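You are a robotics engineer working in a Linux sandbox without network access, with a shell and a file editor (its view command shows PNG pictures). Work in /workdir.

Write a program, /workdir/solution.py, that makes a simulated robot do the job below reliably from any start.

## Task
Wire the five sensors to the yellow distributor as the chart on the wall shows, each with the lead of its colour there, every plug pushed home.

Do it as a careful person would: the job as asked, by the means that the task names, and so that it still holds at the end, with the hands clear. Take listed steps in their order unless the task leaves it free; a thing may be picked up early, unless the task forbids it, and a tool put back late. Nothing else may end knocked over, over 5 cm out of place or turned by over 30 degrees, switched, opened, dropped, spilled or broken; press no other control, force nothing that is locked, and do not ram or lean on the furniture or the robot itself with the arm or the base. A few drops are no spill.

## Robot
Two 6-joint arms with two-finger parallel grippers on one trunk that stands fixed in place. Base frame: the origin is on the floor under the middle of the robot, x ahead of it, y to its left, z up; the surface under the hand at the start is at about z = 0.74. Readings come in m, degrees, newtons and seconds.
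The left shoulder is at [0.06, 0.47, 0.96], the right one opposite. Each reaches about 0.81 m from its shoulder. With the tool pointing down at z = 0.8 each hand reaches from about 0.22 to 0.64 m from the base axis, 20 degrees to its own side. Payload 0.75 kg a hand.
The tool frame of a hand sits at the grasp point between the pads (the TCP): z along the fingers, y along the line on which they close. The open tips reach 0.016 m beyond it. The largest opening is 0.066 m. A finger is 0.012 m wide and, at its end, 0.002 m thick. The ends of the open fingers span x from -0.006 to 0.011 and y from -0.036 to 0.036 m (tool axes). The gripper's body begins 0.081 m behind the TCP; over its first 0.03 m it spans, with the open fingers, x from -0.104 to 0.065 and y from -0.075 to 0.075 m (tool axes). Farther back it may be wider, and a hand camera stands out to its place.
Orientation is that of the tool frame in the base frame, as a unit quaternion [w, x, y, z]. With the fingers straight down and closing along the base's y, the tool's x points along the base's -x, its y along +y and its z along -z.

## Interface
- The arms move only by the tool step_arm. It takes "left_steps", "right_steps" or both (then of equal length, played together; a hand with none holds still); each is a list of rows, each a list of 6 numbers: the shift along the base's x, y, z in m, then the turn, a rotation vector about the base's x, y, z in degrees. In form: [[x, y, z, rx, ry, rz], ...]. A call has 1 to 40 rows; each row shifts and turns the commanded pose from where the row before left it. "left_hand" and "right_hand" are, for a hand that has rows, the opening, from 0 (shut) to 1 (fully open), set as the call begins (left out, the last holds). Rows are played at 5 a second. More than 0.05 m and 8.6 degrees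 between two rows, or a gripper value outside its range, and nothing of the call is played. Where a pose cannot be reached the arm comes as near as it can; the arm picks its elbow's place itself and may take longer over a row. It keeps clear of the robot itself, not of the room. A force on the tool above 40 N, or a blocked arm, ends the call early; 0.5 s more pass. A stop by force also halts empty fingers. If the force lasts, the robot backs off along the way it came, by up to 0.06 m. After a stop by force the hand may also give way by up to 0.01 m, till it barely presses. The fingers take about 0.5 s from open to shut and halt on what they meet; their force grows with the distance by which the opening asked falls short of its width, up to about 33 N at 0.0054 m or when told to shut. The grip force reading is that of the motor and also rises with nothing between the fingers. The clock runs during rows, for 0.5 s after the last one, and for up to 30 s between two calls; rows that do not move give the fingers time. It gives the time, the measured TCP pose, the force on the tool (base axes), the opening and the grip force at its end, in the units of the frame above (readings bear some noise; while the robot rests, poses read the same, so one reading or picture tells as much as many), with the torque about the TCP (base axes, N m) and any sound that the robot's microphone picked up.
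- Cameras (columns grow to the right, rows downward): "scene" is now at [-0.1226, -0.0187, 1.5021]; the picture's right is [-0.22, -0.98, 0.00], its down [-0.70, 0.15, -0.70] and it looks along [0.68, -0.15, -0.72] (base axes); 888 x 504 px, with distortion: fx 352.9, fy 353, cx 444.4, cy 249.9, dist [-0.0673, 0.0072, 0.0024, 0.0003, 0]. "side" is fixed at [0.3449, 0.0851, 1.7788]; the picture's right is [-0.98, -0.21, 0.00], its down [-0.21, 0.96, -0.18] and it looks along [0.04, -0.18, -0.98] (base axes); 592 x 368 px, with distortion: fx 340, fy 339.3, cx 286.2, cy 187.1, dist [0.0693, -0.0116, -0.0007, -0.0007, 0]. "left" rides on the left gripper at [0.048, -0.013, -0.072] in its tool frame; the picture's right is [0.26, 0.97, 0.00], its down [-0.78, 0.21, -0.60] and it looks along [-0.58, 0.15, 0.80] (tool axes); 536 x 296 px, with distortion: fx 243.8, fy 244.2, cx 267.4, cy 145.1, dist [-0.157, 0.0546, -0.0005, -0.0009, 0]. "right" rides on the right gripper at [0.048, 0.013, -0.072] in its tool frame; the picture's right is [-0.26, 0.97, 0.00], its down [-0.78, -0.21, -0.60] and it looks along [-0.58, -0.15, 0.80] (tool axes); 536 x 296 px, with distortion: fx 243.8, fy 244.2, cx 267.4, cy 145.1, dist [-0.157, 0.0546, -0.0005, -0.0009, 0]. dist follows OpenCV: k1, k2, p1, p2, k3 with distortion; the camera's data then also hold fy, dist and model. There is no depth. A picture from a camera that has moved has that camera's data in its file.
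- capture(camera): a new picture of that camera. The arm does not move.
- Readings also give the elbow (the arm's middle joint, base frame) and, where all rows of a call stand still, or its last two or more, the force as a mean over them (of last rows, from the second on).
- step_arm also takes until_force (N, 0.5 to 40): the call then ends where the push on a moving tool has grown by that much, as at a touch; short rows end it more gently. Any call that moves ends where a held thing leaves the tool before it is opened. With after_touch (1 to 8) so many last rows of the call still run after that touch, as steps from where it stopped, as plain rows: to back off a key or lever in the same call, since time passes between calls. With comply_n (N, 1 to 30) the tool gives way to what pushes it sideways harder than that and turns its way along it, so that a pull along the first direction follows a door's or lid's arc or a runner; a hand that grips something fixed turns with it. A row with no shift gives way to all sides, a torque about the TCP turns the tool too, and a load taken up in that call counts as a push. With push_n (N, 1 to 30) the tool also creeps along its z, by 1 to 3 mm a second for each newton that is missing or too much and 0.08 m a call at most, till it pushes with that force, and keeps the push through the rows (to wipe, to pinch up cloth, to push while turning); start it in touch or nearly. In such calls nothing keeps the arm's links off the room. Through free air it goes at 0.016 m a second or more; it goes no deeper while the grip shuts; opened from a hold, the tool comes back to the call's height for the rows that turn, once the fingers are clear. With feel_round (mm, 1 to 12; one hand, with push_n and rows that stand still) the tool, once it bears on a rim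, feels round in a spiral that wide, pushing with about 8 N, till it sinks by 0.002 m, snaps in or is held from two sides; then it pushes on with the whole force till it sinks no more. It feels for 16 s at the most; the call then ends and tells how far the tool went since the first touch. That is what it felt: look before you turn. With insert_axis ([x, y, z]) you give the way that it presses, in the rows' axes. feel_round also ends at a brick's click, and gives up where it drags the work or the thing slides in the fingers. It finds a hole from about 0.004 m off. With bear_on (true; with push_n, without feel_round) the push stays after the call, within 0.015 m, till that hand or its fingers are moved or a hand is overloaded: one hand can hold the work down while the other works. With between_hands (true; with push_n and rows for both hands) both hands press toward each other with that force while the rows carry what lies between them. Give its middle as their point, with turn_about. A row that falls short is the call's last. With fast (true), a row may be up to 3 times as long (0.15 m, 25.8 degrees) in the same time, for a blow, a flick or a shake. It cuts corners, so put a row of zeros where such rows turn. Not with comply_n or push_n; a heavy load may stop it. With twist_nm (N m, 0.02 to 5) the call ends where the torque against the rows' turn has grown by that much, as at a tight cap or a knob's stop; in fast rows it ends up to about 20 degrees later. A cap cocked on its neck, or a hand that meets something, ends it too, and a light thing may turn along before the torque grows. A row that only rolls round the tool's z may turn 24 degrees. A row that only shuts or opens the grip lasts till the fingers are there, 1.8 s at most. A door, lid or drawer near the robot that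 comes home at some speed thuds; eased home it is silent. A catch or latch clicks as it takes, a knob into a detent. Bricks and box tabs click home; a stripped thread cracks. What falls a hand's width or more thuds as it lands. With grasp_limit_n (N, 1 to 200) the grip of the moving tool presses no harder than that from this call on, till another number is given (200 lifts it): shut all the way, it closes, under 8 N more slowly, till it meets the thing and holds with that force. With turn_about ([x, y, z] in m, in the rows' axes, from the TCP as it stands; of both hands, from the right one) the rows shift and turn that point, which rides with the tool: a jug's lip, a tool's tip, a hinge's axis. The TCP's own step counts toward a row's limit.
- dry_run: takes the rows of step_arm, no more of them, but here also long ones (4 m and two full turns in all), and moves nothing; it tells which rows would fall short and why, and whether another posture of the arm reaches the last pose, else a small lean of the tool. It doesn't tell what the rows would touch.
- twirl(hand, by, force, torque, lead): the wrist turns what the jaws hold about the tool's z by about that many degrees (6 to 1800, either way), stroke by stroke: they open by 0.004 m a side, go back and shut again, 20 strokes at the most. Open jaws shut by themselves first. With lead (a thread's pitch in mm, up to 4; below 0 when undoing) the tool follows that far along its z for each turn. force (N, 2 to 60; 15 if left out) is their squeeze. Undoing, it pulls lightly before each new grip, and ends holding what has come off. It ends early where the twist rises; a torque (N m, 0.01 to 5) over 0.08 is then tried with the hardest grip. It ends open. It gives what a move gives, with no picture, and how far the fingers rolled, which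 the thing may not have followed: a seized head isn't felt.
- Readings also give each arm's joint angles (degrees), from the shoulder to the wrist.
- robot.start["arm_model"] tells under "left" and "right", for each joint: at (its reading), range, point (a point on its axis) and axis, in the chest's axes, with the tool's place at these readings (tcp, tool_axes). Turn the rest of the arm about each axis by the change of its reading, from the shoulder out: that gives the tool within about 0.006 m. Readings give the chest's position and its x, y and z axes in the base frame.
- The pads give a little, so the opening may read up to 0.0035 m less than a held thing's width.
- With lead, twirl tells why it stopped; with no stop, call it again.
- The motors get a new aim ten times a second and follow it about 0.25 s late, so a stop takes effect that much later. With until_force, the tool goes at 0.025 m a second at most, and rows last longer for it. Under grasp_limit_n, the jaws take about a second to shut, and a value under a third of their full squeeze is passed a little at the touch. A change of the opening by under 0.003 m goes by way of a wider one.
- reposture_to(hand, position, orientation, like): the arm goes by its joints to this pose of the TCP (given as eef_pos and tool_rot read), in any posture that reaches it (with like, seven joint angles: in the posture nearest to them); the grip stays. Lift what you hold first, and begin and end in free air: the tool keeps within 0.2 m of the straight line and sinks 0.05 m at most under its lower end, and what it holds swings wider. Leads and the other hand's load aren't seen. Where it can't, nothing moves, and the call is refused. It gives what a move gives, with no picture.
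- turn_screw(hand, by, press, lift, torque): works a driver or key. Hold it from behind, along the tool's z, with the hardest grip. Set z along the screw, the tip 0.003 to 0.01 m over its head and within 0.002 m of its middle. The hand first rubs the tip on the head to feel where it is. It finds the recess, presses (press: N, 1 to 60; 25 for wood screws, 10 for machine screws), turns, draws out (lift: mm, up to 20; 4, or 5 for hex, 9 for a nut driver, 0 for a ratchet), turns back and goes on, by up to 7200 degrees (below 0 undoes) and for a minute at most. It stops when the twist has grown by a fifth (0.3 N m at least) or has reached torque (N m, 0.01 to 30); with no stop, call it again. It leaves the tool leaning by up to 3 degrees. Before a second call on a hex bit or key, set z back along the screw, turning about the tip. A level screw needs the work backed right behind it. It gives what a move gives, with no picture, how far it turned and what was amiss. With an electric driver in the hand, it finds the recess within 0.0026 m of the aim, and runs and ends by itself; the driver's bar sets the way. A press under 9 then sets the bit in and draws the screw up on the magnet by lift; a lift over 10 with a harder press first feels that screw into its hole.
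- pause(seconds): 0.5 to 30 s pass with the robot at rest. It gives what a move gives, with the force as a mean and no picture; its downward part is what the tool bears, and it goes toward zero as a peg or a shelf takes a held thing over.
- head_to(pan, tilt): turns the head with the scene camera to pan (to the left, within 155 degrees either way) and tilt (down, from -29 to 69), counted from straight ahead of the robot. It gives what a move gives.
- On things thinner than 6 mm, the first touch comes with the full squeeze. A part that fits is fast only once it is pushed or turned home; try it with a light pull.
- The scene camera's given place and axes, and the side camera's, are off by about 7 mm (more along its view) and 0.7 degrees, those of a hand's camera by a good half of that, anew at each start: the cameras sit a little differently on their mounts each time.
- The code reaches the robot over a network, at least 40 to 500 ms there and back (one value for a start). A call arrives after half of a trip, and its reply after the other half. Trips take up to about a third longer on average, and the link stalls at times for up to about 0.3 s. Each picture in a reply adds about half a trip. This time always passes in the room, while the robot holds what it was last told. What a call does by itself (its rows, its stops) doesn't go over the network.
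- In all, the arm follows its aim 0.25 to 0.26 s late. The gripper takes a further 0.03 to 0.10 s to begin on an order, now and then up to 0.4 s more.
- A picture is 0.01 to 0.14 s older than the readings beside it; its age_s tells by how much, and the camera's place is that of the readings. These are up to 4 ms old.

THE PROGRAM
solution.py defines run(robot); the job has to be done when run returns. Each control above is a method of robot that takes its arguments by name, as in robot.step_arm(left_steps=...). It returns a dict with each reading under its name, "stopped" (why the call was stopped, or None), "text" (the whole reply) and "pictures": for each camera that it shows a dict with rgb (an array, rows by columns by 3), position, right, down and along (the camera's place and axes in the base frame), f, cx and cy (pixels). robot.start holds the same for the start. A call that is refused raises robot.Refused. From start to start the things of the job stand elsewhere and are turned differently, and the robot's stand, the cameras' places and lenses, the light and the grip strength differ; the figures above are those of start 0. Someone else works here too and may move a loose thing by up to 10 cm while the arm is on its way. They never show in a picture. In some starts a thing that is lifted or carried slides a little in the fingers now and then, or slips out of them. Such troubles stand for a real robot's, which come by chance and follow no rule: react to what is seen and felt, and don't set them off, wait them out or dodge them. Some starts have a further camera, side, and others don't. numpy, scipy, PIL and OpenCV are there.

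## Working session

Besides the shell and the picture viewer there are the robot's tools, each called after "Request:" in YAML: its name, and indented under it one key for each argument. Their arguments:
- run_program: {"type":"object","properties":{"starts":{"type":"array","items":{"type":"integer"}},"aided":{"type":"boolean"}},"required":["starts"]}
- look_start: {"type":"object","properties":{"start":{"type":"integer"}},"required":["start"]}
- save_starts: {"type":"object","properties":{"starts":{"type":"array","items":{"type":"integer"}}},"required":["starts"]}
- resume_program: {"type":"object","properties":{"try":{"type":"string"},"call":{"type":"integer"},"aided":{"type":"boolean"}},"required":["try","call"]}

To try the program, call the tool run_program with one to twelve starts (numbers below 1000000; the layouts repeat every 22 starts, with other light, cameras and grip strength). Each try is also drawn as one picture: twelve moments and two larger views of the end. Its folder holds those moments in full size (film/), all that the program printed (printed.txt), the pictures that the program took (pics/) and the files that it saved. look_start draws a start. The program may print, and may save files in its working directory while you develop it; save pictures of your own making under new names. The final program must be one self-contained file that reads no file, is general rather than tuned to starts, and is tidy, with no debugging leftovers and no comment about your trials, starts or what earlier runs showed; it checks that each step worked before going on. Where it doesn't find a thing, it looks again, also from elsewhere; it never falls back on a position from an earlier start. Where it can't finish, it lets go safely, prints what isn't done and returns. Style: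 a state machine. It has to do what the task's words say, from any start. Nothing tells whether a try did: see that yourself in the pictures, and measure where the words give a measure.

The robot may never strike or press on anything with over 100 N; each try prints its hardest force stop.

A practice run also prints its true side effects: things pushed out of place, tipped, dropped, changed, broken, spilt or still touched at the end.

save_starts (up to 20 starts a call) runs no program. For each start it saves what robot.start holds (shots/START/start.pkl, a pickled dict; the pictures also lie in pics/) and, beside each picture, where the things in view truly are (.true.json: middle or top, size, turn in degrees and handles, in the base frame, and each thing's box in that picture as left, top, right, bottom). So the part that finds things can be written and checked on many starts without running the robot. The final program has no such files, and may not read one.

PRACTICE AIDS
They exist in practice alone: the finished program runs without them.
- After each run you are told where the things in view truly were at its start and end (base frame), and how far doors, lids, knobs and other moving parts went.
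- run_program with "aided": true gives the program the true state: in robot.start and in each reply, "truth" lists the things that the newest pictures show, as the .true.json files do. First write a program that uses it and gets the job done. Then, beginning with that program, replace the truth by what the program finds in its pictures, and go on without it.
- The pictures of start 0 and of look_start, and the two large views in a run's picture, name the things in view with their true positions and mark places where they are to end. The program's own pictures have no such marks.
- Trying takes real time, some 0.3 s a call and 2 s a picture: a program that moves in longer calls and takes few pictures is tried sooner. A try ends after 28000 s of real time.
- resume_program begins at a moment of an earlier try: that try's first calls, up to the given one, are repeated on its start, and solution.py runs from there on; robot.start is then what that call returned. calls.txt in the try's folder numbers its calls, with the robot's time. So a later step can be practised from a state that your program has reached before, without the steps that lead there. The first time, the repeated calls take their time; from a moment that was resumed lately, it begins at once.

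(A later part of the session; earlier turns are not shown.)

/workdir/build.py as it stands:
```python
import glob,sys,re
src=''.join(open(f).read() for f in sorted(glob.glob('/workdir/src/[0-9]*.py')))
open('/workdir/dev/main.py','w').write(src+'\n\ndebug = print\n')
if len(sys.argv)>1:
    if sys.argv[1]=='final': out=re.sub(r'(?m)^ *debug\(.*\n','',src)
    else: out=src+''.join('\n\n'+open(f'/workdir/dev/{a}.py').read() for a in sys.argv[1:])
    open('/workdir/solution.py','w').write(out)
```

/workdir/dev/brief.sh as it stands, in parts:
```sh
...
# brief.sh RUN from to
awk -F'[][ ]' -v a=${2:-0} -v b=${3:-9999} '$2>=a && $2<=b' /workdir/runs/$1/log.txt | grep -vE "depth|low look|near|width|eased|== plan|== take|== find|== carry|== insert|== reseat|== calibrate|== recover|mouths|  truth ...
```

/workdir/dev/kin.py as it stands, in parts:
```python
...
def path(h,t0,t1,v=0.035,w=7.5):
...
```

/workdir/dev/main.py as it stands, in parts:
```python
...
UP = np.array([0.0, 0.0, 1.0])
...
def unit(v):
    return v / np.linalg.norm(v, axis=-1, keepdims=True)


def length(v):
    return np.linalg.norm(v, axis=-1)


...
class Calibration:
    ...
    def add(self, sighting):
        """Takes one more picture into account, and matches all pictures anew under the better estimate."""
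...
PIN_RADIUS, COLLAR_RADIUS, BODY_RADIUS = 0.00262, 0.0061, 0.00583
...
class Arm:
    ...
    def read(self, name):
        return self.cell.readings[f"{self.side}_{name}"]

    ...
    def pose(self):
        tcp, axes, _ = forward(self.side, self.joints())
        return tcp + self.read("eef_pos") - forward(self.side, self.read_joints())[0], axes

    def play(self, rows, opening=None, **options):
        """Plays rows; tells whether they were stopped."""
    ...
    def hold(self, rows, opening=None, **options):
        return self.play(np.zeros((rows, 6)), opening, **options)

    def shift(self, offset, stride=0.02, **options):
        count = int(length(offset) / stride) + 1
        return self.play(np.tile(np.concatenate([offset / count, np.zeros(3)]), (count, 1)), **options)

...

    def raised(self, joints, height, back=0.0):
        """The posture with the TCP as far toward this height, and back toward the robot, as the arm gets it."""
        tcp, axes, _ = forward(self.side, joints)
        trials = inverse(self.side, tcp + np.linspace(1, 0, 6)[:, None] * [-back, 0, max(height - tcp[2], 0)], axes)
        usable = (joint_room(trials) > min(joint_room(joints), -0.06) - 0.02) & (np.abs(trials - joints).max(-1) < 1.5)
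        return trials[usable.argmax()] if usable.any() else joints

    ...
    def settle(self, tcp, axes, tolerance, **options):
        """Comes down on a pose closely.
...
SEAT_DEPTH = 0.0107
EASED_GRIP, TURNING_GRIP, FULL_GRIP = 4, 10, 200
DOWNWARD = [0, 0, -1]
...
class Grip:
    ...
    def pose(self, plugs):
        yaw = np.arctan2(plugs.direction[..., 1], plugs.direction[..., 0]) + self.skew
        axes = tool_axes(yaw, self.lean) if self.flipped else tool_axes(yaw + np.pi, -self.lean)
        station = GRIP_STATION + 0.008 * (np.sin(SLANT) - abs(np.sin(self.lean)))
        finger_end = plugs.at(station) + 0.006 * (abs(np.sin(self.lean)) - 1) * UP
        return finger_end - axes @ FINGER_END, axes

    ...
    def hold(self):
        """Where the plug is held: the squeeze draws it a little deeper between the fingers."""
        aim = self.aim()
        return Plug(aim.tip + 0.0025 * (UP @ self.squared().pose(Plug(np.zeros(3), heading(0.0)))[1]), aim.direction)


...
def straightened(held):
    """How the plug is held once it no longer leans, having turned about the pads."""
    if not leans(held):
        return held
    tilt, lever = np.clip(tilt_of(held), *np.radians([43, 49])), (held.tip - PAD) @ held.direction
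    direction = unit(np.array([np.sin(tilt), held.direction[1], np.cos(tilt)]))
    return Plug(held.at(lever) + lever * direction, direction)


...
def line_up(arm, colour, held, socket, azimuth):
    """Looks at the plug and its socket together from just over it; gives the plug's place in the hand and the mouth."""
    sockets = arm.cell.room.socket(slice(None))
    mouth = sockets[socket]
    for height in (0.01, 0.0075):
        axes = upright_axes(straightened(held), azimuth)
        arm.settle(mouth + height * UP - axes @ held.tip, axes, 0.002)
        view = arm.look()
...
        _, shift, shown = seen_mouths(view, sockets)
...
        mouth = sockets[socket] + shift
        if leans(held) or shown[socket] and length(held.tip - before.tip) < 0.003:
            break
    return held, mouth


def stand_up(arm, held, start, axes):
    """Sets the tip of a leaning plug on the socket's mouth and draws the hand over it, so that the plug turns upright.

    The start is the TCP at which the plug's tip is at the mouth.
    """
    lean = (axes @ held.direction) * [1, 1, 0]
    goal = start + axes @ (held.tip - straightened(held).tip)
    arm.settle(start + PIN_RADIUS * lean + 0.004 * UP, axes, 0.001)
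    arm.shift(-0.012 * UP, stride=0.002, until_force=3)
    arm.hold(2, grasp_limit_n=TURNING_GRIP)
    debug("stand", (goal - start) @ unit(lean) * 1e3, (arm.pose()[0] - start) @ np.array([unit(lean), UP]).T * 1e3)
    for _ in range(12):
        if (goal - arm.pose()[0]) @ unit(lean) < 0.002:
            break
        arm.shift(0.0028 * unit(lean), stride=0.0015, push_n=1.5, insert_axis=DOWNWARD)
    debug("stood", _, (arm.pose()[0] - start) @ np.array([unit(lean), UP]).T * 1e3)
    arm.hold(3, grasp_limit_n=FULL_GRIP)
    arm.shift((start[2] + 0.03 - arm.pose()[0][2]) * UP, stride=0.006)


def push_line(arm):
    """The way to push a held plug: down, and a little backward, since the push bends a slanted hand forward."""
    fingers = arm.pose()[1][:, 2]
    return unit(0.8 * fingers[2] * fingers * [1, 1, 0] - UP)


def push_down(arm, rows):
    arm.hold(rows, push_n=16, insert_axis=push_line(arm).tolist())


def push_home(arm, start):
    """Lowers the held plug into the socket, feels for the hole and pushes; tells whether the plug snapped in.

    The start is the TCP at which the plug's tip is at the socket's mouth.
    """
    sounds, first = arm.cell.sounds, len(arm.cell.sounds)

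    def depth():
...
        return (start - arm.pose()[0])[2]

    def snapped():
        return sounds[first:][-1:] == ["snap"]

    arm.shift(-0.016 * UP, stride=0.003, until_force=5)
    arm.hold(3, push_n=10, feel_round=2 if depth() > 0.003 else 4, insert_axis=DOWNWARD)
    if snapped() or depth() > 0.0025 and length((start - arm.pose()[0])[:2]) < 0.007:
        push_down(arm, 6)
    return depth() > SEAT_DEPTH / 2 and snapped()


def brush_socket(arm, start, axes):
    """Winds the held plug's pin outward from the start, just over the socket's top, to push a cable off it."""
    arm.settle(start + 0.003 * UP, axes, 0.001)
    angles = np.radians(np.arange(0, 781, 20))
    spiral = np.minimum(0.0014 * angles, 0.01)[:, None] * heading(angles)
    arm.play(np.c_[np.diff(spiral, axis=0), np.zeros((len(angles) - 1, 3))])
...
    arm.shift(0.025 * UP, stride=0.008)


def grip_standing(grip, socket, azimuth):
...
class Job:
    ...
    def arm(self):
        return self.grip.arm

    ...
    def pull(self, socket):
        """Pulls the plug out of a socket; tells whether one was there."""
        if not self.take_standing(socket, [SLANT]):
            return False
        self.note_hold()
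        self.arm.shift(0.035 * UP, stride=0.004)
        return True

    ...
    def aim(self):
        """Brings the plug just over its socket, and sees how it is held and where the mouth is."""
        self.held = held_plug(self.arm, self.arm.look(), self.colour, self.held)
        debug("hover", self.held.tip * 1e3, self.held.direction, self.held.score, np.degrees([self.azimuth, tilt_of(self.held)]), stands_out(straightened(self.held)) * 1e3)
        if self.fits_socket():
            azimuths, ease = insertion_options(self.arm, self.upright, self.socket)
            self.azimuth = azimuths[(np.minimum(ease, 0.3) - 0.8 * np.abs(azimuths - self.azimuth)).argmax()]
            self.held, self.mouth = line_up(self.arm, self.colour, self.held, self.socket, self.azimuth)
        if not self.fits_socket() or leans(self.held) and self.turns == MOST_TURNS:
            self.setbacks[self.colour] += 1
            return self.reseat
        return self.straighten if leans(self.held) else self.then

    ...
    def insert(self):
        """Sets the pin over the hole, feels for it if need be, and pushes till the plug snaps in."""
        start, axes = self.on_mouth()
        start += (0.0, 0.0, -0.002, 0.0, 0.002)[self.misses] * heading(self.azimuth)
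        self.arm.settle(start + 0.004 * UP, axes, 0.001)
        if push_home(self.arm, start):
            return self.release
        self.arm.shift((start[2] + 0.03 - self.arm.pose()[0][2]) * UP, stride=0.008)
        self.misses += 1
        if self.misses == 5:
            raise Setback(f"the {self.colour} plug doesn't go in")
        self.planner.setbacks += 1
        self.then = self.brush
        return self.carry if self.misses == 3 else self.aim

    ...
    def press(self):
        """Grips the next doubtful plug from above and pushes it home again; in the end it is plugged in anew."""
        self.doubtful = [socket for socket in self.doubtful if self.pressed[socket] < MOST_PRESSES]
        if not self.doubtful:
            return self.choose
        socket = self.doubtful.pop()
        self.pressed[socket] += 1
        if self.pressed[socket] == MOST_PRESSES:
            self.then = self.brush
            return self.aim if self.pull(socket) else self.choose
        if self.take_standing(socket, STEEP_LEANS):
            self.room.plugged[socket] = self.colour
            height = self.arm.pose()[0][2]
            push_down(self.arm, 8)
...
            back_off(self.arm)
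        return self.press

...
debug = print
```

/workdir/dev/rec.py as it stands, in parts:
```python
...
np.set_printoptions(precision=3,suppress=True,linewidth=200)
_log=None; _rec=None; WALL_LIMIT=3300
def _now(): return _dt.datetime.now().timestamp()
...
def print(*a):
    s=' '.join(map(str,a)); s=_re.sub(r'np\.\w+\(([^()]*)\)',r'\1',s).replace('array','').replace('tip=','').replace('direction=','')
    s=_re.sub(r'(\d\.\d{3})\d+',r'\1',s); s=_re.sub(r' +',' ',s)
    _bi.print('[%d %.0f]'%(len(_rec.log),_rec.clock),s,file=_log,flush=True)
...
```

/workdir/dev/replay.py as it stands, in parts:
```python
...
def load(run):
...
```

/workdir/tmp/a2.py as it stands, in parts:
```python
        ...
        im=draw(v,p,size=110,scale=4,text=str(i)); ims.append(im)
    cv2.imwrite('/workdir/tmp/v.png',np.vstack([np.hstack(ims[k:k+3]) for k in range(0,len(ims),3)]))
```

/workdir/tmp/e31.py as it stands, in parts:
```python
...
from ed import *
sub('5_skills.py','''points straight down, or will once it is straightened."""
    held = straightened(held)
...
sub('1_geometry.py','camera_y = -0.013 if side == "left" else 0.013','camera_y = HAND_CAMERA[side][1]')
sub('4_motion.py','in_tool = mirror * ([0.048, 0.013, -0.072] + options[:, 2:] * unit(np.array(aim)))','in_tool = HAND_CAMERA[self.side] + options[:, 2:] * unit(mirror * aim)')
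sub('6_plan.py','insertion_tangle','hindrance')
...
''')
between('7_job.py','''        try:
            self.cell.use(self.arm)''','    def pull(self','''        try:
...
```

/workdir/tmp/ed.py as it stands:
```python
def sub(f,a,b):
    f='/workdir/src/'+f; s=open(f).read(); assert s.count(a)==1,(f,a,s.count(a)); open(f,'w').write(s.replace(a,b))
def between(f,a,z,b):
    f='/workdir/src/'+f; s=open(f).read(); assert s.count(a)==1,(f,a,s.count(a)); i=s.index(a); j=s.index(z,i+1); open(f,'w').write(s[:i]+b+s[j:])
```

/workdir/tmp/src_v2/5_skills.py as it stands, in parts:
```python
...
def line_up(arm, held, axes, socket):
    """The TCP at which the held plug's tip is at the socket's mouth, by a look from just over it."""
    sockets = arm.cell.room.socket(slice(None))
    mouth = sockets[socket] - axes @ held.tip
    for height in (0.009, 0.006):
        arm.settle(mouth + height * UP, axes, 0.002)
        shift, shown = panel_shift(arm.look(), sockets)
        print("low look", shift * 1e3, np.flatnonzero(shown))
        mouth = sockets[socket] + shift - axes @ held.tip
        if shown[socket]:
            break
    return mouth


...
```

```bash
cd /workdir && awk -F'[][ ]' '$2>=110 && $2<=1000' runs/027_start51/log.txt | grep -v "== plan\|== take\|== find\|== aim\|== insert\|== carry\|== calib\|== recover\|near \|width\|grip error\|landing\|  truth\|seen \[[-0-9. ]*\] \[\]\|eased\|low look\|stand [0-9]\|stood\|mouths\|went\|== straighten" | sed 's/Plug((//; s/, score=[-0-9.]*)//; s/[(),]//g; s/\[ /[/g; s/ stopped in row.*//' | awk '/hover/{print $1,"hover",$(NF-3),$(NF-2),$(NF-1),$NF;next}{print}' | cut -c1-105 | head -175
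```

```text
[117 259] carry -14.999 0.647 0.0 [-8.249 -7.116 9.139 76.546 -48.166 -101.452]
[119 hover 1.480 [-15. 78.322] 27.904
[140 hover 1.684 [-15. 33.472] 24.064
[148 315]  depth [-0.329 -1.509 0.396] [-1.1 1.9 0.7]
[149 330]  depth [-6.455 -1.487 -7.929] [-1.6 1.6 0.5]
[150 332]  depth [-6.027 -3.028 -9.748] [-1.6 2.2 15.5]
[152 hover 1.426 [-15. 8.639] 22.113
[168 hover 1.144 [-15. -4.581] 18.277
[168 360] == reseat blue 0 
[168 360] reseat at [0.264 -0.118 0.746] [-0.259 -0.966 0. ]
[175 378] slide -14.645 1.072
[178 383] slide -12.431 1.045
[181 387] slide -10.631 1.082
[185 394] reseated [6.522 0.348 21.01 ] [0.431 -0.013 0.902] 1.502 0.007 32.8
[190 402] seen [0.27 -0.094] [[0.305 -0.059] 1.03 [0.315 -0.058] 0.84 [0.406 0.057] 0.16]
[190 402] take right [25.21 0. ] False [0.282 -0.054 0.742] [-0.974 0.195 -0.117] carry
[200 426] carry 75.0 0.513 0.0 [-5.199 1.111 -7.173 35.845 -38.934 -134.113]
[202 hover 1.683 [75. 59.804] 27.721
[217 hover 1.822 [75. 48.995] 27.284
[226 477]  depth [3.866 -0.763 -0.069] [2.1 2.8 -0.6]
[227 492]  depth [1.359 4.013 -6.697] [1.5 1.5 0.4]
[228 494]  depth [0.794 3.9 -7.684] [0.1 1.0 11.7]
[230 hover 1.743 [75. 40.615] 24.619
[238 510] == brush blue 0 
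[243 527] brushed [9.317 2.761 5.305] [-7.7 -9.6 1.1]
[245 hover 1.546 [75. 25.247] 22.999
[262 hover 1.374 [75. 41.944] 25.147
[278 hover 1.514 [75. 25.432] 23.876
[294 hover 1.611 [75. 36.211] 23.970
[304 631]  depth [0.046 2.317 0.208] [-3.1 -3.0 0.8]
[305 650]  depth [2.911 6.514 -8.333] [-2.2 -5.4 11.8]
[305 650]  depth [2.911 6.514 -8.333] [-2.2 -5.4 11.8]
[307 hover 1.125 [75. 37.615] 19.217
[312 660] == brush blue 0 
[315 674] brushed [11.837 2.969 1.709] [-4.8 -4.8 2.3]
[317 hover 1.354 [75. 8.704] 17.618
[322 684] == reseat blue 0 
[322 684] reseat at [0.249 0.05  0.746] [-0.259 0.966 0. ]
[333 711] slide -6.652 1.276
[336 715] slide -8.613 1.140
[339 719] slide -14.127 1.089
[343 726] reseated [5.825 0.685 19.818] [0.379 0.028 0.925] 1.355 0.005 33.1
[345 731] == unplug blue 0 
[345 731] standing left [42. 0.]
[351 747] standing seen 0.736 [0. 0.266 0.538] 1.848
[355 756] standing grip [-0.293 -1.177 -0.451]
[357 760]  > heard: pop
[357 760] carry 14.999 0.760 0.0 [-0.874 4.232 -12.938 -9.162 15.414 0.102]
[361 hover 1.728 [15. 45.902] 22.953
[369 789]  depth [0.562 -0.13 -1.592] [0.9 -3.3 -0.6]
[371 799]  depth [-0.091 0.135 -10.363] [-5.5 9.2 18.7]
[371 799] == release blue 7 
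[377 810] seen [0.335 0.171] [[0.347 0.157] 1.58 [0.314 0.083] 0.44 [0.3  0.129] 0.09]
[377 810] take left [5.157 27.502] False [0.368 0.169 0.746] [0.881 0.473 -0.004] carry
[387 833] carry -75.0 0.693 0.0 [14.222 7.628 -16.638 -81.315 -14.113 30.56 ]
[389 hover 1.453 [-75. 81.348] 33.382
[413 hover 1.812 [-75. 60.994] 28.556
[431 hover 1.805 [-75. 50.271] 28.272
[440 923]  depth [0.9 -1.161 1.638] [-0.6 0.8 -1.2]
[441 933]  depth [-0.28 -1.855 -6.506] [-2.4 1.7 0.7]
[442 935]  depth [0.231 -3.171 -7.687] [-0.5 0.7 13.8]
[444 hover 1.571 [-75. 41.012] 27.028
[448 943] == brush blue 0 
[453 961] brushed [0.227 0.83 -1.972] [8.6 -8.6 -3.2]
[455 hover 1.736 [-75. 35.949] 27.210
[462 976]  depth [0.437 -0.821 -5.333] [2.1 -1.4 0.3]
[464 987]  depth [1.035 -2.284 -11.34 ] [-1.3 1.7 16.1]
[464 987] == release blue 0 
[467 994] == choose blue 0 wall 1330 cpu 23
[473 1004] seen [0.347 -0.401] [[0.35  -0.396] 1.97 [0.36  -0.443] 1.8 [0.358 -0.398] 0.24]
[473 1004] take right [42. 0.] False [0.336 -0.448 0.744] [-0.98  -0.187 -0.071] carry
[481 1019] carry 0.0 1.0 0.0 [58.98 -15.838 12.774 -65.542 -35.884 122.455]
[485 hover 1.662 [0. 50.787] 24.568
[492 1046]  depth [-0.356 0.223 -1.4 ] [0.3 0.4 -1.7]
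[494 1056]  depth [-0.355 0.099 -10.578] [-4.9 -8.8 21.0]
[494 1056] == release grey 9 
[500 1070] seen [0.47 -0.248] [[0.491 -0.237] 1.93 [0.492 -0.228] 0.22]
[500 1070] take right [25.21 0. ] False [0.498 -0.261 0.745] [0.257 -0.965 -0.042] carry
[508 1090] carry 80.0 0.668 0.004 [0.201 -4.084 3.101 92.706 -34.846 -37.647]
[510 hover 1.625 [80. 57.298] 24.483
[518 1112]  depth [-0.031 -0.93 -1.799] [0.2 0.2 -0.3]
[520 1122]  depth [0.061 -0.439 -10.043] [-5.0 -7.0 15.7]
[520 1122] == release grey 1 
[523 1129]  >
[523 1129] Setback: the right arm was stopped on its way.
[528 1138]  > heard: pop
[529 1142] [0.372 -0.039 -0.001 0. ] [7 7] 16
[529 1142] == choose grey 1 wall 1500 cpu 27
[531 1144] == press grey 1 
[531 1144] standing right [85. 0.]
[536 1155] standing seen 2.037 [0. 3.287 5.956] 1.306
[540 1164] standing grip [6.617 -2.015 4.171]
[541 1165]  >
[544 1172]  LOOSE [1 17 3]
[544 1172] == press grey 9 
[544 1172]  LOOSE [1 17 3]
[544 1172] == choose grey 9 wall 1531 cpu 27
[554 1198] seen [0.507 0.048] [[0.55  -0.088] 0.94 [0.596 0.177] 0.74 [0.599 0.08 ] 0.33]
[561 1216] seen [0.507 -0.118] [[0.595 -0.271] 0.82 [0.594 -0.196] 0.52 [0.594 -0.183] 0.44]
[565 1225] seen [0.507 0.213] [[0.596 0.232] 0.68]
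[569 1233] seen [0.507 -0.283] [[0.596 -0.345] 0.84 [0.597 -0.331] 0.59 [0.594 -0.124] 0.39]
[579 1253] == guess grey 9 
[579 1253] == guess grey 9 
[579 1253] == unplug grey 9 
[579 1253] standing right [42. 80.]
[584 1267] standing seen -0.246 [-0.321 0.057 3.913] 1.705
[588 1275] standing grip [-0.357 1.932 1.194]
[590 1280] carry 80.0 0.695 0.003 [-0.156 -4.231 0.936 -0.941 1.638 1.987]
[591 1285]  > right hand out of reach : row 20 row 20: the arm is stretched; short by 0.009 m and 1.0 deg
[591 1285] not arrived False 0.049
[595 hover 1.702 [80. 39.453] 21.903
[605 1315]  depth [-0.097 -0.856 -2.815] [-2.9 -1.9 -1.5]
[607 1325]  depth [0.316 0.465 -10.595] [-1.6 -1.5 14.9]
[607 1325] == release grey 1 
[623 1356] seen [0.507 0.048] [[0.537 -0.103] 0.9 [0.598 0.137] 0.85 [0.6  0.05] 0.31]
[630 1371] seen [0.507 -0.118] [[0.597 -0.214] 0.8]
[636 1381] seen [0.507 -0.283] [[0.597 -0.114] 0.97]
[636 1381] == guess grey 9 
[636 1381] == guess grey 9 
[636 1381] == unplug grey 9 
[636 1381] standing right [42. 80.]
[643 1396] standing seen 0.195 [-0.643 0.113 2.179] 1.637
[647 1404] standing grip [-0.612 0.239 1.061]
[649 1409] carry 80.0 0.695 0.003 [-0.056 -4.031 0.536 -1.041 1.638 1.987]
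[650 1411]  >
[650 1411] not arrived True 0.323
[651 1420]  > heard: pop
[654 hover 1.233 [80. 42.632] 24.436
[664 1448]  depth [-0.388 1.11 0.626] [1.7 2.8 0.6]
[665 1458]  depth [0.508 -0.131 -6.22 ] [-1.3 -0.7 1.0]
[666 1461]  depth [0.328 -0.793 -8.612] [-1.3 -1.1 12.6]
[668 hover 1.158 [80. 44.854] 19.711
[673 1471] == brush grey 1 
[678 1489] brushed [7.429 3.686 0.952] [-9.2 -7.5 2.6]
[680 hover 1.181 [80. 29.345] 11.681
[680 1490] == reseat grey 1 
[680 1490] reseat at [0.517 -0.39  0.746] [0.5  -0.866 0. ]
[688 1511] slide -19.181 0.926
[691 1516] slide -5.227 1.040
[694 1520] slide -3.166 1.003
[696 1523] reseated [20.48 0.179 27.036] [0.751 0.004 0.661] 1.032 0.022 33.3
[696 1523] carry 80.0 0.680 0.003 [5.314 2.898 -22.818 114.118 -23.344 -38.139]
[700 hover 0.985 [80. 55.69] 23.750
[707 1556]  depth [0.223 2.944 -4.134] [0.4 1.7 -1.9]
[708 1574]  depth [0.535 4.358 -7.026] [-0.4 4.5 10.4]
[709 1576]  depth [0.433 4.365 -7.272] [-5.6 0.6 17.7]
[711 hover 1.430 [80. 57.391] 21.517
[716 1587] == brush grey 1 
[720 1602] brushed [11.874 4.136 5.723] [-3.9 -3.5 3.7]
[722 hover 1.574 [75. 49.593] 21.236
[732 1623]  depth [-0.187 0.501 -2.313] [1.0 0.4 -1.7]
[734 1640]  depth [0.148 0.944 -11.353] [-1.1 -1.1 14.5]
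[734 1640] == release grey 1 
[735 1642]  > right hand out of reach : row 1 row 1: the arm can't take that pose from this posture; shor
[737 1647]  LOOSE [0 15 3]
[741 1656] seen [0.4 0.161] [[0.454 0.159] 0.21 [0.452 0.147] 0.13 [0.54  0.099] 0.1]
[744 1663] seen [0.507 0.213] [[0.453 0.157] 2.05 [0.598 0.148] 0.61 [0.458 0.149] 0.42]
[744 1663] take left [5.157 0. ] False [0.438 0.176 0.743] [-0.631 0.774 -0.049] carry
[753 1681] carry -29.999 0.622 0.005 [-30.327 0.577 -2.606 60.265 -29.954 -95.316]
[755 hover 1.540 [-30. 83.935] 29.960
[775 hover 1.744 [-30. 32.698] 23.419
[783 1732]  depth [-0.089 -1.762 -1.376] [1.4 -1.5 1.4]
[784 1741]  depth [0.375 0.459 -6.234] [-1.0 1.8 0.0]
[785 1743]  > heard: snap
[785 1743]  depth [0.047 1.165 -11.098] [0.6 -2.4 11.8]
[785 1743] == release grey 9 
[788 1750]  LOOSE [0 15 3 1 15 3]
[788 1750] == choose grey 9 wall 2399 cpu 39
[794 1761] seen [0.271 -0.171] [[0.263 -0.213] 1.95 [0.277 -0.169] 1.95 [0.308 -0.186] 0.08]
[794 1761] take right [42. 0.] False [0.24  -0.206 0.745] [-0.963 0.266 -0.034] carry
[802 1777] carry 25.0 0.702 0.068 [39.089 6.394 -34.597 -91.592 -28.882 58.492]
[806 hover 1.776 [25. 47.776] 23.507
[815 1811]  depth [-0.15 -0.308 -1.851] [-0.2 -4.8 -0.3]
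[817 1820]  depth [0.01 -0.459 -10.468] [-2.5 -3.4 16.2]
[817 1820] == release yellow 6 
```

```bash
cd /workdir && export OMP_NUM_THREADS=1; cat > tmp/r13.py <<'E'
import sys; sys.path.insert(0,'/workdir/tmp')
from a2 import *
run=sys.argv[1]; shots,log,extra=load(run); ims=[]
R=[tuple(map(int,a.split('-'))) for a in sys.argv[2:]]
for s in shots:
    if any(a<=s['i']<=b for a,b in R):
        im=(255*(cv2.imread(s['file'])/255)**.8).astype(np.uint8); im=cv2.resize(im,(536,296))[:200,140:400]; im=cv2.resize(im,None,fx=1.5,fy=1.5,interpolation=cv2.INTER_CUBIC); cv2.putText(im,'%d %s'%(s['i'],s['cam']),(2,14),0,.5,(0,0,255)); ims.append(im)
ims=ims[:16]
ims+=[ims[0]*0]*(-len(ims)%4)
cv2.imwrite('/workdir/tmp/v.png',np.vstack([np.hstack(ims[k:k+4]) for k in range(0,len(ims),4)]))
E
python tmp/r13.py 027_start51 140-152 217-230 294-307 431-444; awk -F'[][ ]' '($2>=140 && $2<=152)||($2>=217 && $2<=230)||($2>=294 && $2<=307)||($2>=431 && $2<=444)' runs/027_start51/log.txt | grep "low look\|hover" | cut -c1-140
```

```text
[140 299] hover [15.074 -0.055 34.884] [ 0.551 -0.012 0.834] 1.684 [-15. 33.472] 24.064
[143 304] low look [ 0.287 -0.266 0.164] [0 1 2 3 4] [ 0.284 -0.225 1.015] 1.546
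[152 334] hover [ 3.698 0.445 36.631] [ 0.15 -0.002 0.989] 1.426 [-15. 8.639] 22.113
[217 459] hover [20.95 0.3 33.491] [ 0.755 -0.006 0.656] 1.822 [75. 48.995] 27.284
[221 466] low look [-0.27 0.903 0.268] [0] [-0.298 0.09 -0.093] 1.805
[230 496] hover [16.153 0.182 34.585] [ 0.651 -0.011 0.759] 1.743 [75. 40.615] 24.619
[294 612] hover [14.659 0.399 34.978] [ 0.591 -0.004 0.807] 1.611 [75. 36.211] 23.970
[299 620] low look [0.012 0.698 0.179] [0] [0.222 0.074 0.054] 1.659
[307 651] hover [13.354 -0.416 29.967] [ 0.61 -0.006 0.792] 1.125 [75. 37.615] 19.217
[431 906] hover [25.951 -0.301 29.01 ] [0.769 0.003 0.639] 1.805 [-75. 50.271] 28.272
[435 912] low look [ 0.199 -0.32 0.061] [0 1 2 3 4] [0.082 0.384 0.085] 1.827
[444 937] hover [21.261 0.138 33.329] [0.656 0.008 0.755] 1.571 [-75. 41.012] 27.028
```

View /workdir/tmp/v.png

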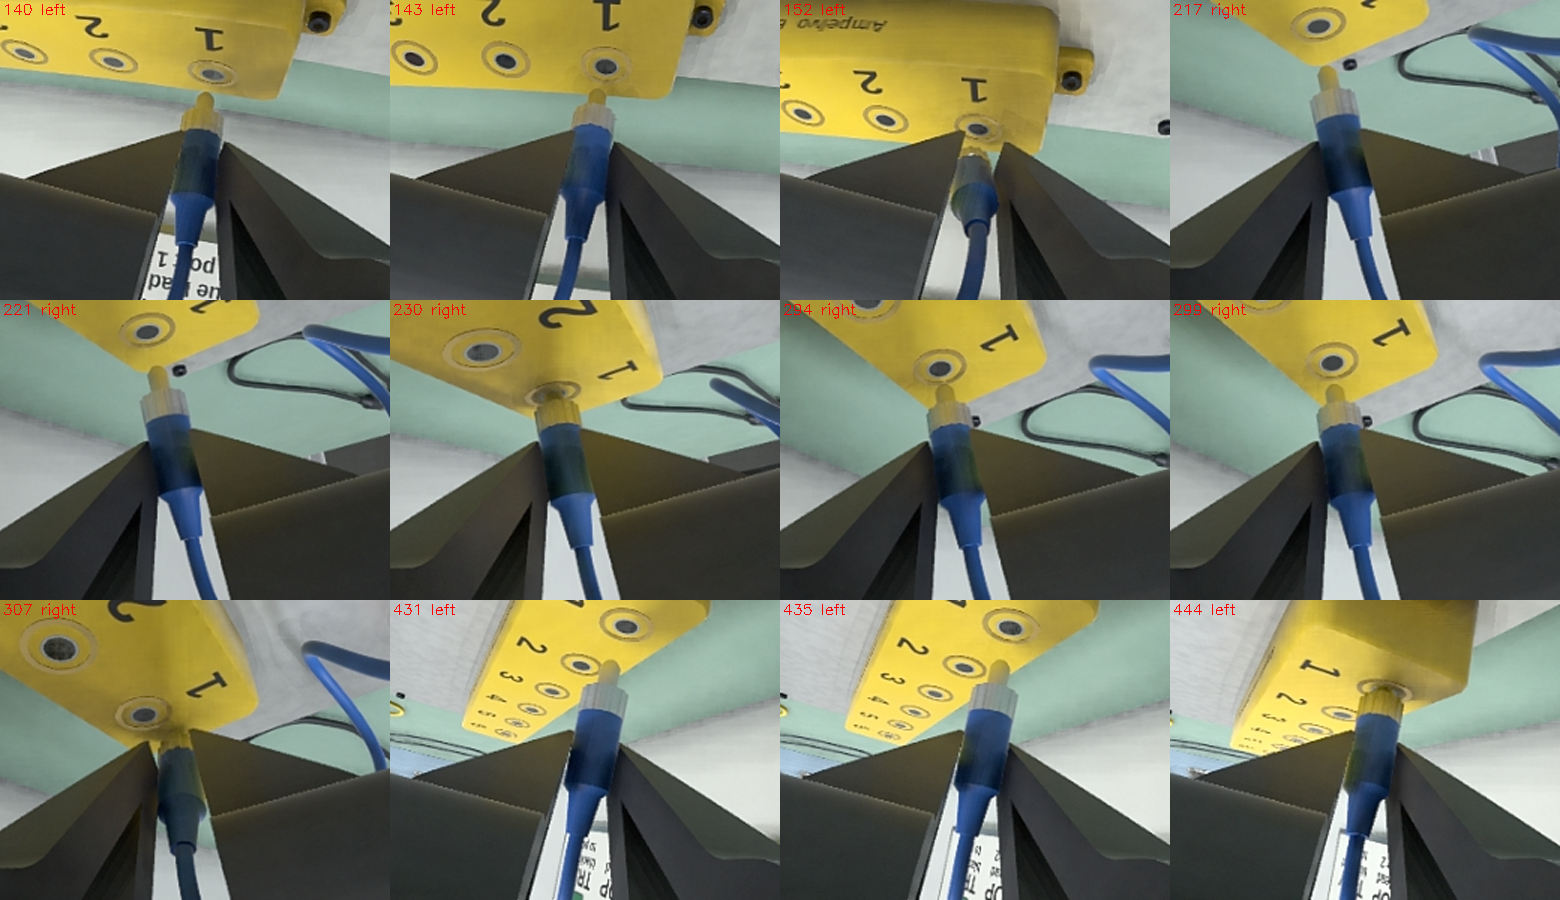

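```bash
cd /workdir && export OMP_NUM_THREADS=1 && cat > tmp/e32.py <<'E'
import sys,re; sys.path.insert(0,'/workdir/tmp')
from ed import *
sub('4_motion.py','    def raised(self','''    def rise_to(self, level):
        """Goes straight up to about this level, however far the hand's aim was below it."""
        for _ in range(3):
            if (rest := level - self.pose()[0][2]) > 0.011:
                self.shift(rest * UP, stride=0.006)

    def raised(self''')
sub('5_skills.py','np.radians([43, 49])','np.radians([42, 50])')
between('5_skills.py','    lean = (axes @ held.direction) * [1, 1, 0]','def push_line','''    lean = (axes @ held.direction) * [1, 1, 0]
    way, goal = unit(lean), start + axes @ (held.tip - straightened(held).tip)
    arm.settle(start + PIN_RADIUS * lean + 0.004 * UP, axes, 0.001)
    arm.shift(-0.012 * UP, stride=0.002, until_force=3)
    arm.hold(2, grasp_limit_n=TURNING_GRIP)
    aim = arm.pose()[0]
    for _ in range(12):
        if (goal - arm.pose()[0]) @ way > 0.002:
            arm.shift(0.0028 * way, stride=0.0015, push_n=1.5, insert_axis=DOWNWARD)
            aim += 0.0028 * way
    debug("stood", (np.array([goal, arm.pose()[0], aim]) - start) @ way * 1e3, (arm.pose()[0] - start)[2] * 1e3)
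    # The joints trail their aim; taking half of that back keeps the hand from going on as it rises.
    arm.shift(0.5 * ((arm.pose()[0] - aim) @ way) * way, stride=0.003, grasp_limit_n=FULL_GRIP)
    arm.rise_to(start[2] + 0.028)


''')
between('5_skills.py','    if snapped() or depth() > 0.0025 and','def brush_socket','''    if snapped() or depth() > 0.0025 and length(aside()) < 0.007:
        push_down(arm, 6)
    for _ in range(2):
        # A plug jams where the hand has strayed and so tilts it.
        if not snapped() and 0.0035 < depth() < SEAT_DEPTH and length(aside()) < 0.009:
            arm.play(np.tile([*aside() / 4, 0, 0, 0], (8, 1)), push_n=19, insert_axis=push_line(arm).tolist())
    return depth() > SEAT_DEPTH / 2 and snapped()


''')
sub('5_skills.py','''    def snapped():''','''    def aside():
        return (start - arm.pose()[0]) * [1, 1, 0]

    def snapped():''')
sub('5_skills.py','''gives the plug's place in the hand and the mouth."""
    sockets''','''
    
    Gives the plug's place in the hand, the mouth, and whether that shows clearly.
    """
    sockets''')
sub('5_skills.py','from just over it; \n    \n','from just over it.\n\n')
sub('5_skills.py','    return held, mouth\n','    return held, mouth, shown[socket]\n')
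sub('5_skills.py','''    arm.shift(0.025 * UP, stride=0.008)


def grip_standing''','''    arm.rise_to(start[2] + 0.028)


def grip_standing''')
sub('7_job.py','self.arm.shift((start[2] + 0.03 - self.arm.pose()[0][2]) * UP, stride=0.008)','self.arm.rise_to(start[2] + 0.028)')
sub('7_job.py','self.arm.shift(0.035 * UP, stride=0.004)','self.arm.rise_to(self.arm.pose()[0][2] + 0.038)')
sub('7_job.py','''            self.held, self.mouth = line_up(self.arm, self.colour, self.held, self.socket, self.azimuth)
''','''            self.held, self.mouth, clear = line_up(self.arm, self.colour, self.held, self.socket, self.azimuth)
            if clear and self.misses == 1:
                self.then = self.insert
''')
sub('7_job.py','''            height = self.arm.pose()[0][2]
            push_down(self.arm, 8)
            debug("pressed", (height - self.arm.pose()[0][2]) * 1e3)
''','''            debug("press from", self.arm.pose()[0] * 1e3)
            push_down(self.arm, 8)
            debug("pressed", self.arm.pose()[0] * 1e3)
''')
E
python tmp/e32.py && sed -i 's/WALL_LIMIT=3300/WALL_LIMIT=2700/' dev/rec.py && python build.py rec devrun && python -c "
import ast;ast.parse(open('solution.py').read())" && sed -n '/^def line_up/,/^def lay_flat/p' src/5_skills.py && cat > tmp/names.py <<'E'
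import ast,builtins,sys
src=open(sys.argv[1]).read(); t=ast.parse(src)
d=set(dir(builtins)); used=set(); attrs=set(); defs=set()
for n in ast.walk(t):
    if isinstance(n,(ast.FunctionDef,ast.ClassDef)): d.add(n.name); defs.add(n.name)
    elif isinstance(n,ast.Name): (used if isinstance(n.ctx,ast.Load) else d).add(n.id)
    elif isinstance(n,ast.arg): d.add(n.arg)
    elif isinstance(n,ast.alias): d.add(n.asname or n.name); defs.add(n.asname or n.name)
    elif isinstance(n,ast.ExceptHandler) and n.name: d.add(n.name)
    elif isinstance(n,ast.Attribute): attrs.add(n.attr)
top={x.id for n in t.body if isinstance(n,ast.Assign) for y in n.targets for x in ast.walk(y) if isinstance(x,ast.Name)}
print('undefined',used-d); print('unused',(defs|top)-used-attrs)
print('long',[(i+1,len(l)) for i,l in enumerate(src.split('\n')) if len(l)>120 and 'debug(' not in l])
E
python tmp/names.py dev/main.py
```

```text
def line_up(arm, colour, held, socket, azimuth):
    """Looks at the plug and its socket together from just over it.

    Gives the plug's place in the hand, the mouth, and whether that shows clearly.
    """
    sockets = arm.cell.room.socket(slice(None))
    mouth = sockets[socket]
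    for height in (0.01, 0.0075):
        axes = upright_axes(straightened(held), azimuth)
        arm.settle(mouth + height * UP - axes @ held.tip, axes, 0.002)
        view = arm.look()
        before, held = held, held_plug(arm, view, colour, held, 0.001)
        _, shift, shown = seen_mouths(view, sockets)
        debug("low look", shift * 1e3, np.flatnonzero(shown), (held.tip - before.tip) * 1e3, held.score)
        mouth = sockets[socket] + shift
        if leans(held) or shown[socket] and length(held.tip - before.tip) < 0.003:
            break
    return held, mouth, shown[socket]


def stand_up(arm, held, start, axes):
    """Sets the tip of a leaning plug on the socket's mouth and draws the hand over it, so that the plug turns upright.

    The start is the TCP at which the plug's tip is at the mouth.
    """
    lean = (axes @ held.direction) * [1, 1, 0]
    way, goal = unit(lean), start + axes @ (held.tip - straightened(held).tip)
    arm.settle(start + PIN_RADIUS * lean + 0.004 * UP, axes, 0.001)
    arm.shift(-0.012 * UP, stride=0.002, until_force=3)
    arm.hold(2, grasp_limit_n=TURNING_GRIP)
    aim = arm.pose()[0]
    for _ in range(12):
        if (goal - arm.pose()[0]) @ way > 0.002:
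            arm.shift(0.0028 * way, stride=0.0015, push_n=1.5, insert_axis=DOWNWARD)
            aim += 0.0028 * way
    debug("stood", (np.array([goal, arm.pose()[0], aim]) - start) @ way * 1e3, (arm.pose()[0] - start)[2] * 1e3)
    # The joints trail their aim; taking half of that back keeps the hand from going on as it rises.
    arm.shift(0.5 * ((arm.pose()[0] - aim) @ way) * way, stride=0.003, grasp_limit_n=FULL_GRIP)
    arm.rise_to(start[2] + 0.028)


def push_line(arm):
    """The way to push a held plug: down, and a little backward, since the push bends a slanted hand forward."""
    fingers = arm.pose()[1][:, 2]
    return unit(0.8 * fingers[2] * fingers * [1, 1, 0] - UP)


def push_down(arm, rows):
    arm.hold(rows, push_n=16, insert_axis=push_line(arm).tolist())


def push_home(arm, start):
    """Lowers the held plug into the socket, feels for the hole and pushes; tells whether the plug snapped in.

    The start is the TCP at which the plug's tip is at the socket's mouth.
    """
    sounds, first = arm.cell.sounds, len(arm.cell.sounds)

    def depth():
        debug("  depth", (arm.pose()[0] - start) * 1e3, arm.read("contact_force"))
        return (start - arm.pose()[0])[2]

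    def aside():
        return (start - arm.pose()[0]) * [1, 1, 0]

    def snapped():
        return sounds[first:][-1:] == ["snap"]

    arm.shift(-0.016 * UP, stride=0.003, until_force=5)
    arm.hold(3, push_n=10, feel_round=2 if depth() > 0.003 else 4, insert_axis=DOWNWARD)
    if snapped() or depth() > 0.0025 and length(aside()) < 0.007:
        push_down(arm, 6)
    for _ in range(2):
        # A plug jams where the hand has strayed and so tilts it.
        if not snapped() and 0.0035 < depth() < SEAT_DEPTH and length(aside()) < 0.009:
            arm.play(np.tile([*aside() / 4, 0, 0, 0], (8, 1)), push_n=19, insert_axis=push_line(arm).tolist())
    return depth() > SEAT_DEPTH / 2 and snapped()


def brush_socket(arm, start, axes):
    """Winds the held plug's pin outward from the start, just over the socket's top, to push a cable off it."""
    arm.settle(start + 0.003 * UP, axes, 0.001)
    angles = np.radians(np.arange(0, 781, 20))
    spiral = np.minimum(0.0014 * angles, 0.01)[:, None] * heading(angles)
    arm.play(np.c_[np.diff(spiral, axis=0), np.zeros((len(angles) - 1, 3))])
    debug("brushed", (arm.pose()[0] - start) * 1e3, arm.read("contact_force"))
    arm.rise_to(start[2] + 0.028)


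def grip_standing(grip, socket, azimuth):
    """Takes a plug that stands in its socket, centred on it by sight; tells whether there is one."""
    arm, held = grip.arm, grip.hold()
    axes = upright_axes(held, azimuth)
    seated = Plug(arm.cell.room.socket(socket) - PIN_END * UP, -UP)
    tcp = arm.cell.room.socket(socket) - SEAT_DEPTH * UP - axes @ held.tip
    arm.travel(inverse(arm.side, tcp - 0.13 * axes[:, 2], axes), opening=NARROW_OPENING)
    arm.follow(sweep(arm.side, arm.joints(), inverse(arm.side, tcp - 0.04 * axes[:, 2], axes)), stride=0.02)
    arm.settle(tcp - 0.012 * axes[:, 2], axes, 0.003)
    closing = axes[:, 1]
    seen = fit_plug(arm.look(), seated, [0.0015 * closing, 0.003 * UP], [0.04 * np.cross(closing, UP)], PIN_END)
    aside = (seen.at(GRIP_STATION) - seated.at(GRIP_STATION)) @ closing
    debug("standing seen", aside * 1e3, (seen.tip - seated.tip) * 1e3, seen.score)
    if seen.score > 1.1 and abs(aside) < 0.003:
        tcp = tcp + aside * closing
    arm.settle(tcp, axes, 0.001)
    debug("standing grip", (arm.pose()[0] - tcp) * 1e3)
    if shut(arm, 0.016):
        return True
    missed = arm.read("width") > 0.009 or seen.score > 1.4
    back_off(arm)
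    if missed:
        raise Setback("the fingers don't get round the standing plug")
    return False


def let_go(arm, retreat, opening=GRIP_OPENING):
    arm.holding, arm.anchor = False, None
    arm.hold(3, opening=opening, grasp_limit_n=FULL_GRIP)
    arm.shift(retreat, stride=0.012)


def back_off(arm):
    """Stops pushing a standing plug, lets go and draws the hand far back along its fingers, to slip off any cable."""
    for _ in range(2):
        if arm.read("contact_force")[2] > 8:
            arm.shift(-0.011 * push_line(arm), stride=0.006)
    debug("eased off", arm.read("contact_force"))
    let_go(arm, 0.008 * UP - 0.03 * arm.pose()[1][:, 2], NARROW_OPENING)
    tcp, axes = arm.pose()
    way = inverse(arm.side, tcp - np.linspace(0, 0.17, 18)[:, None] * axes[:, 2], axes)
    smooth = np.abs(np.diff(way, axis=0, prepend=way[:1])).max(-1) < 0.3
    free = np.logical_and.accumulate(smooth & (joint_room(way) > -0.12))
    if free.sum() > 2:
        arm.follow(way[free], stride=0.018)


def lay_flat(grip, place, floor):
undefined set()
unused {'__init__', '__getitem__'}
long [(150, 123), (1291, 128), (1305, 122)]
```

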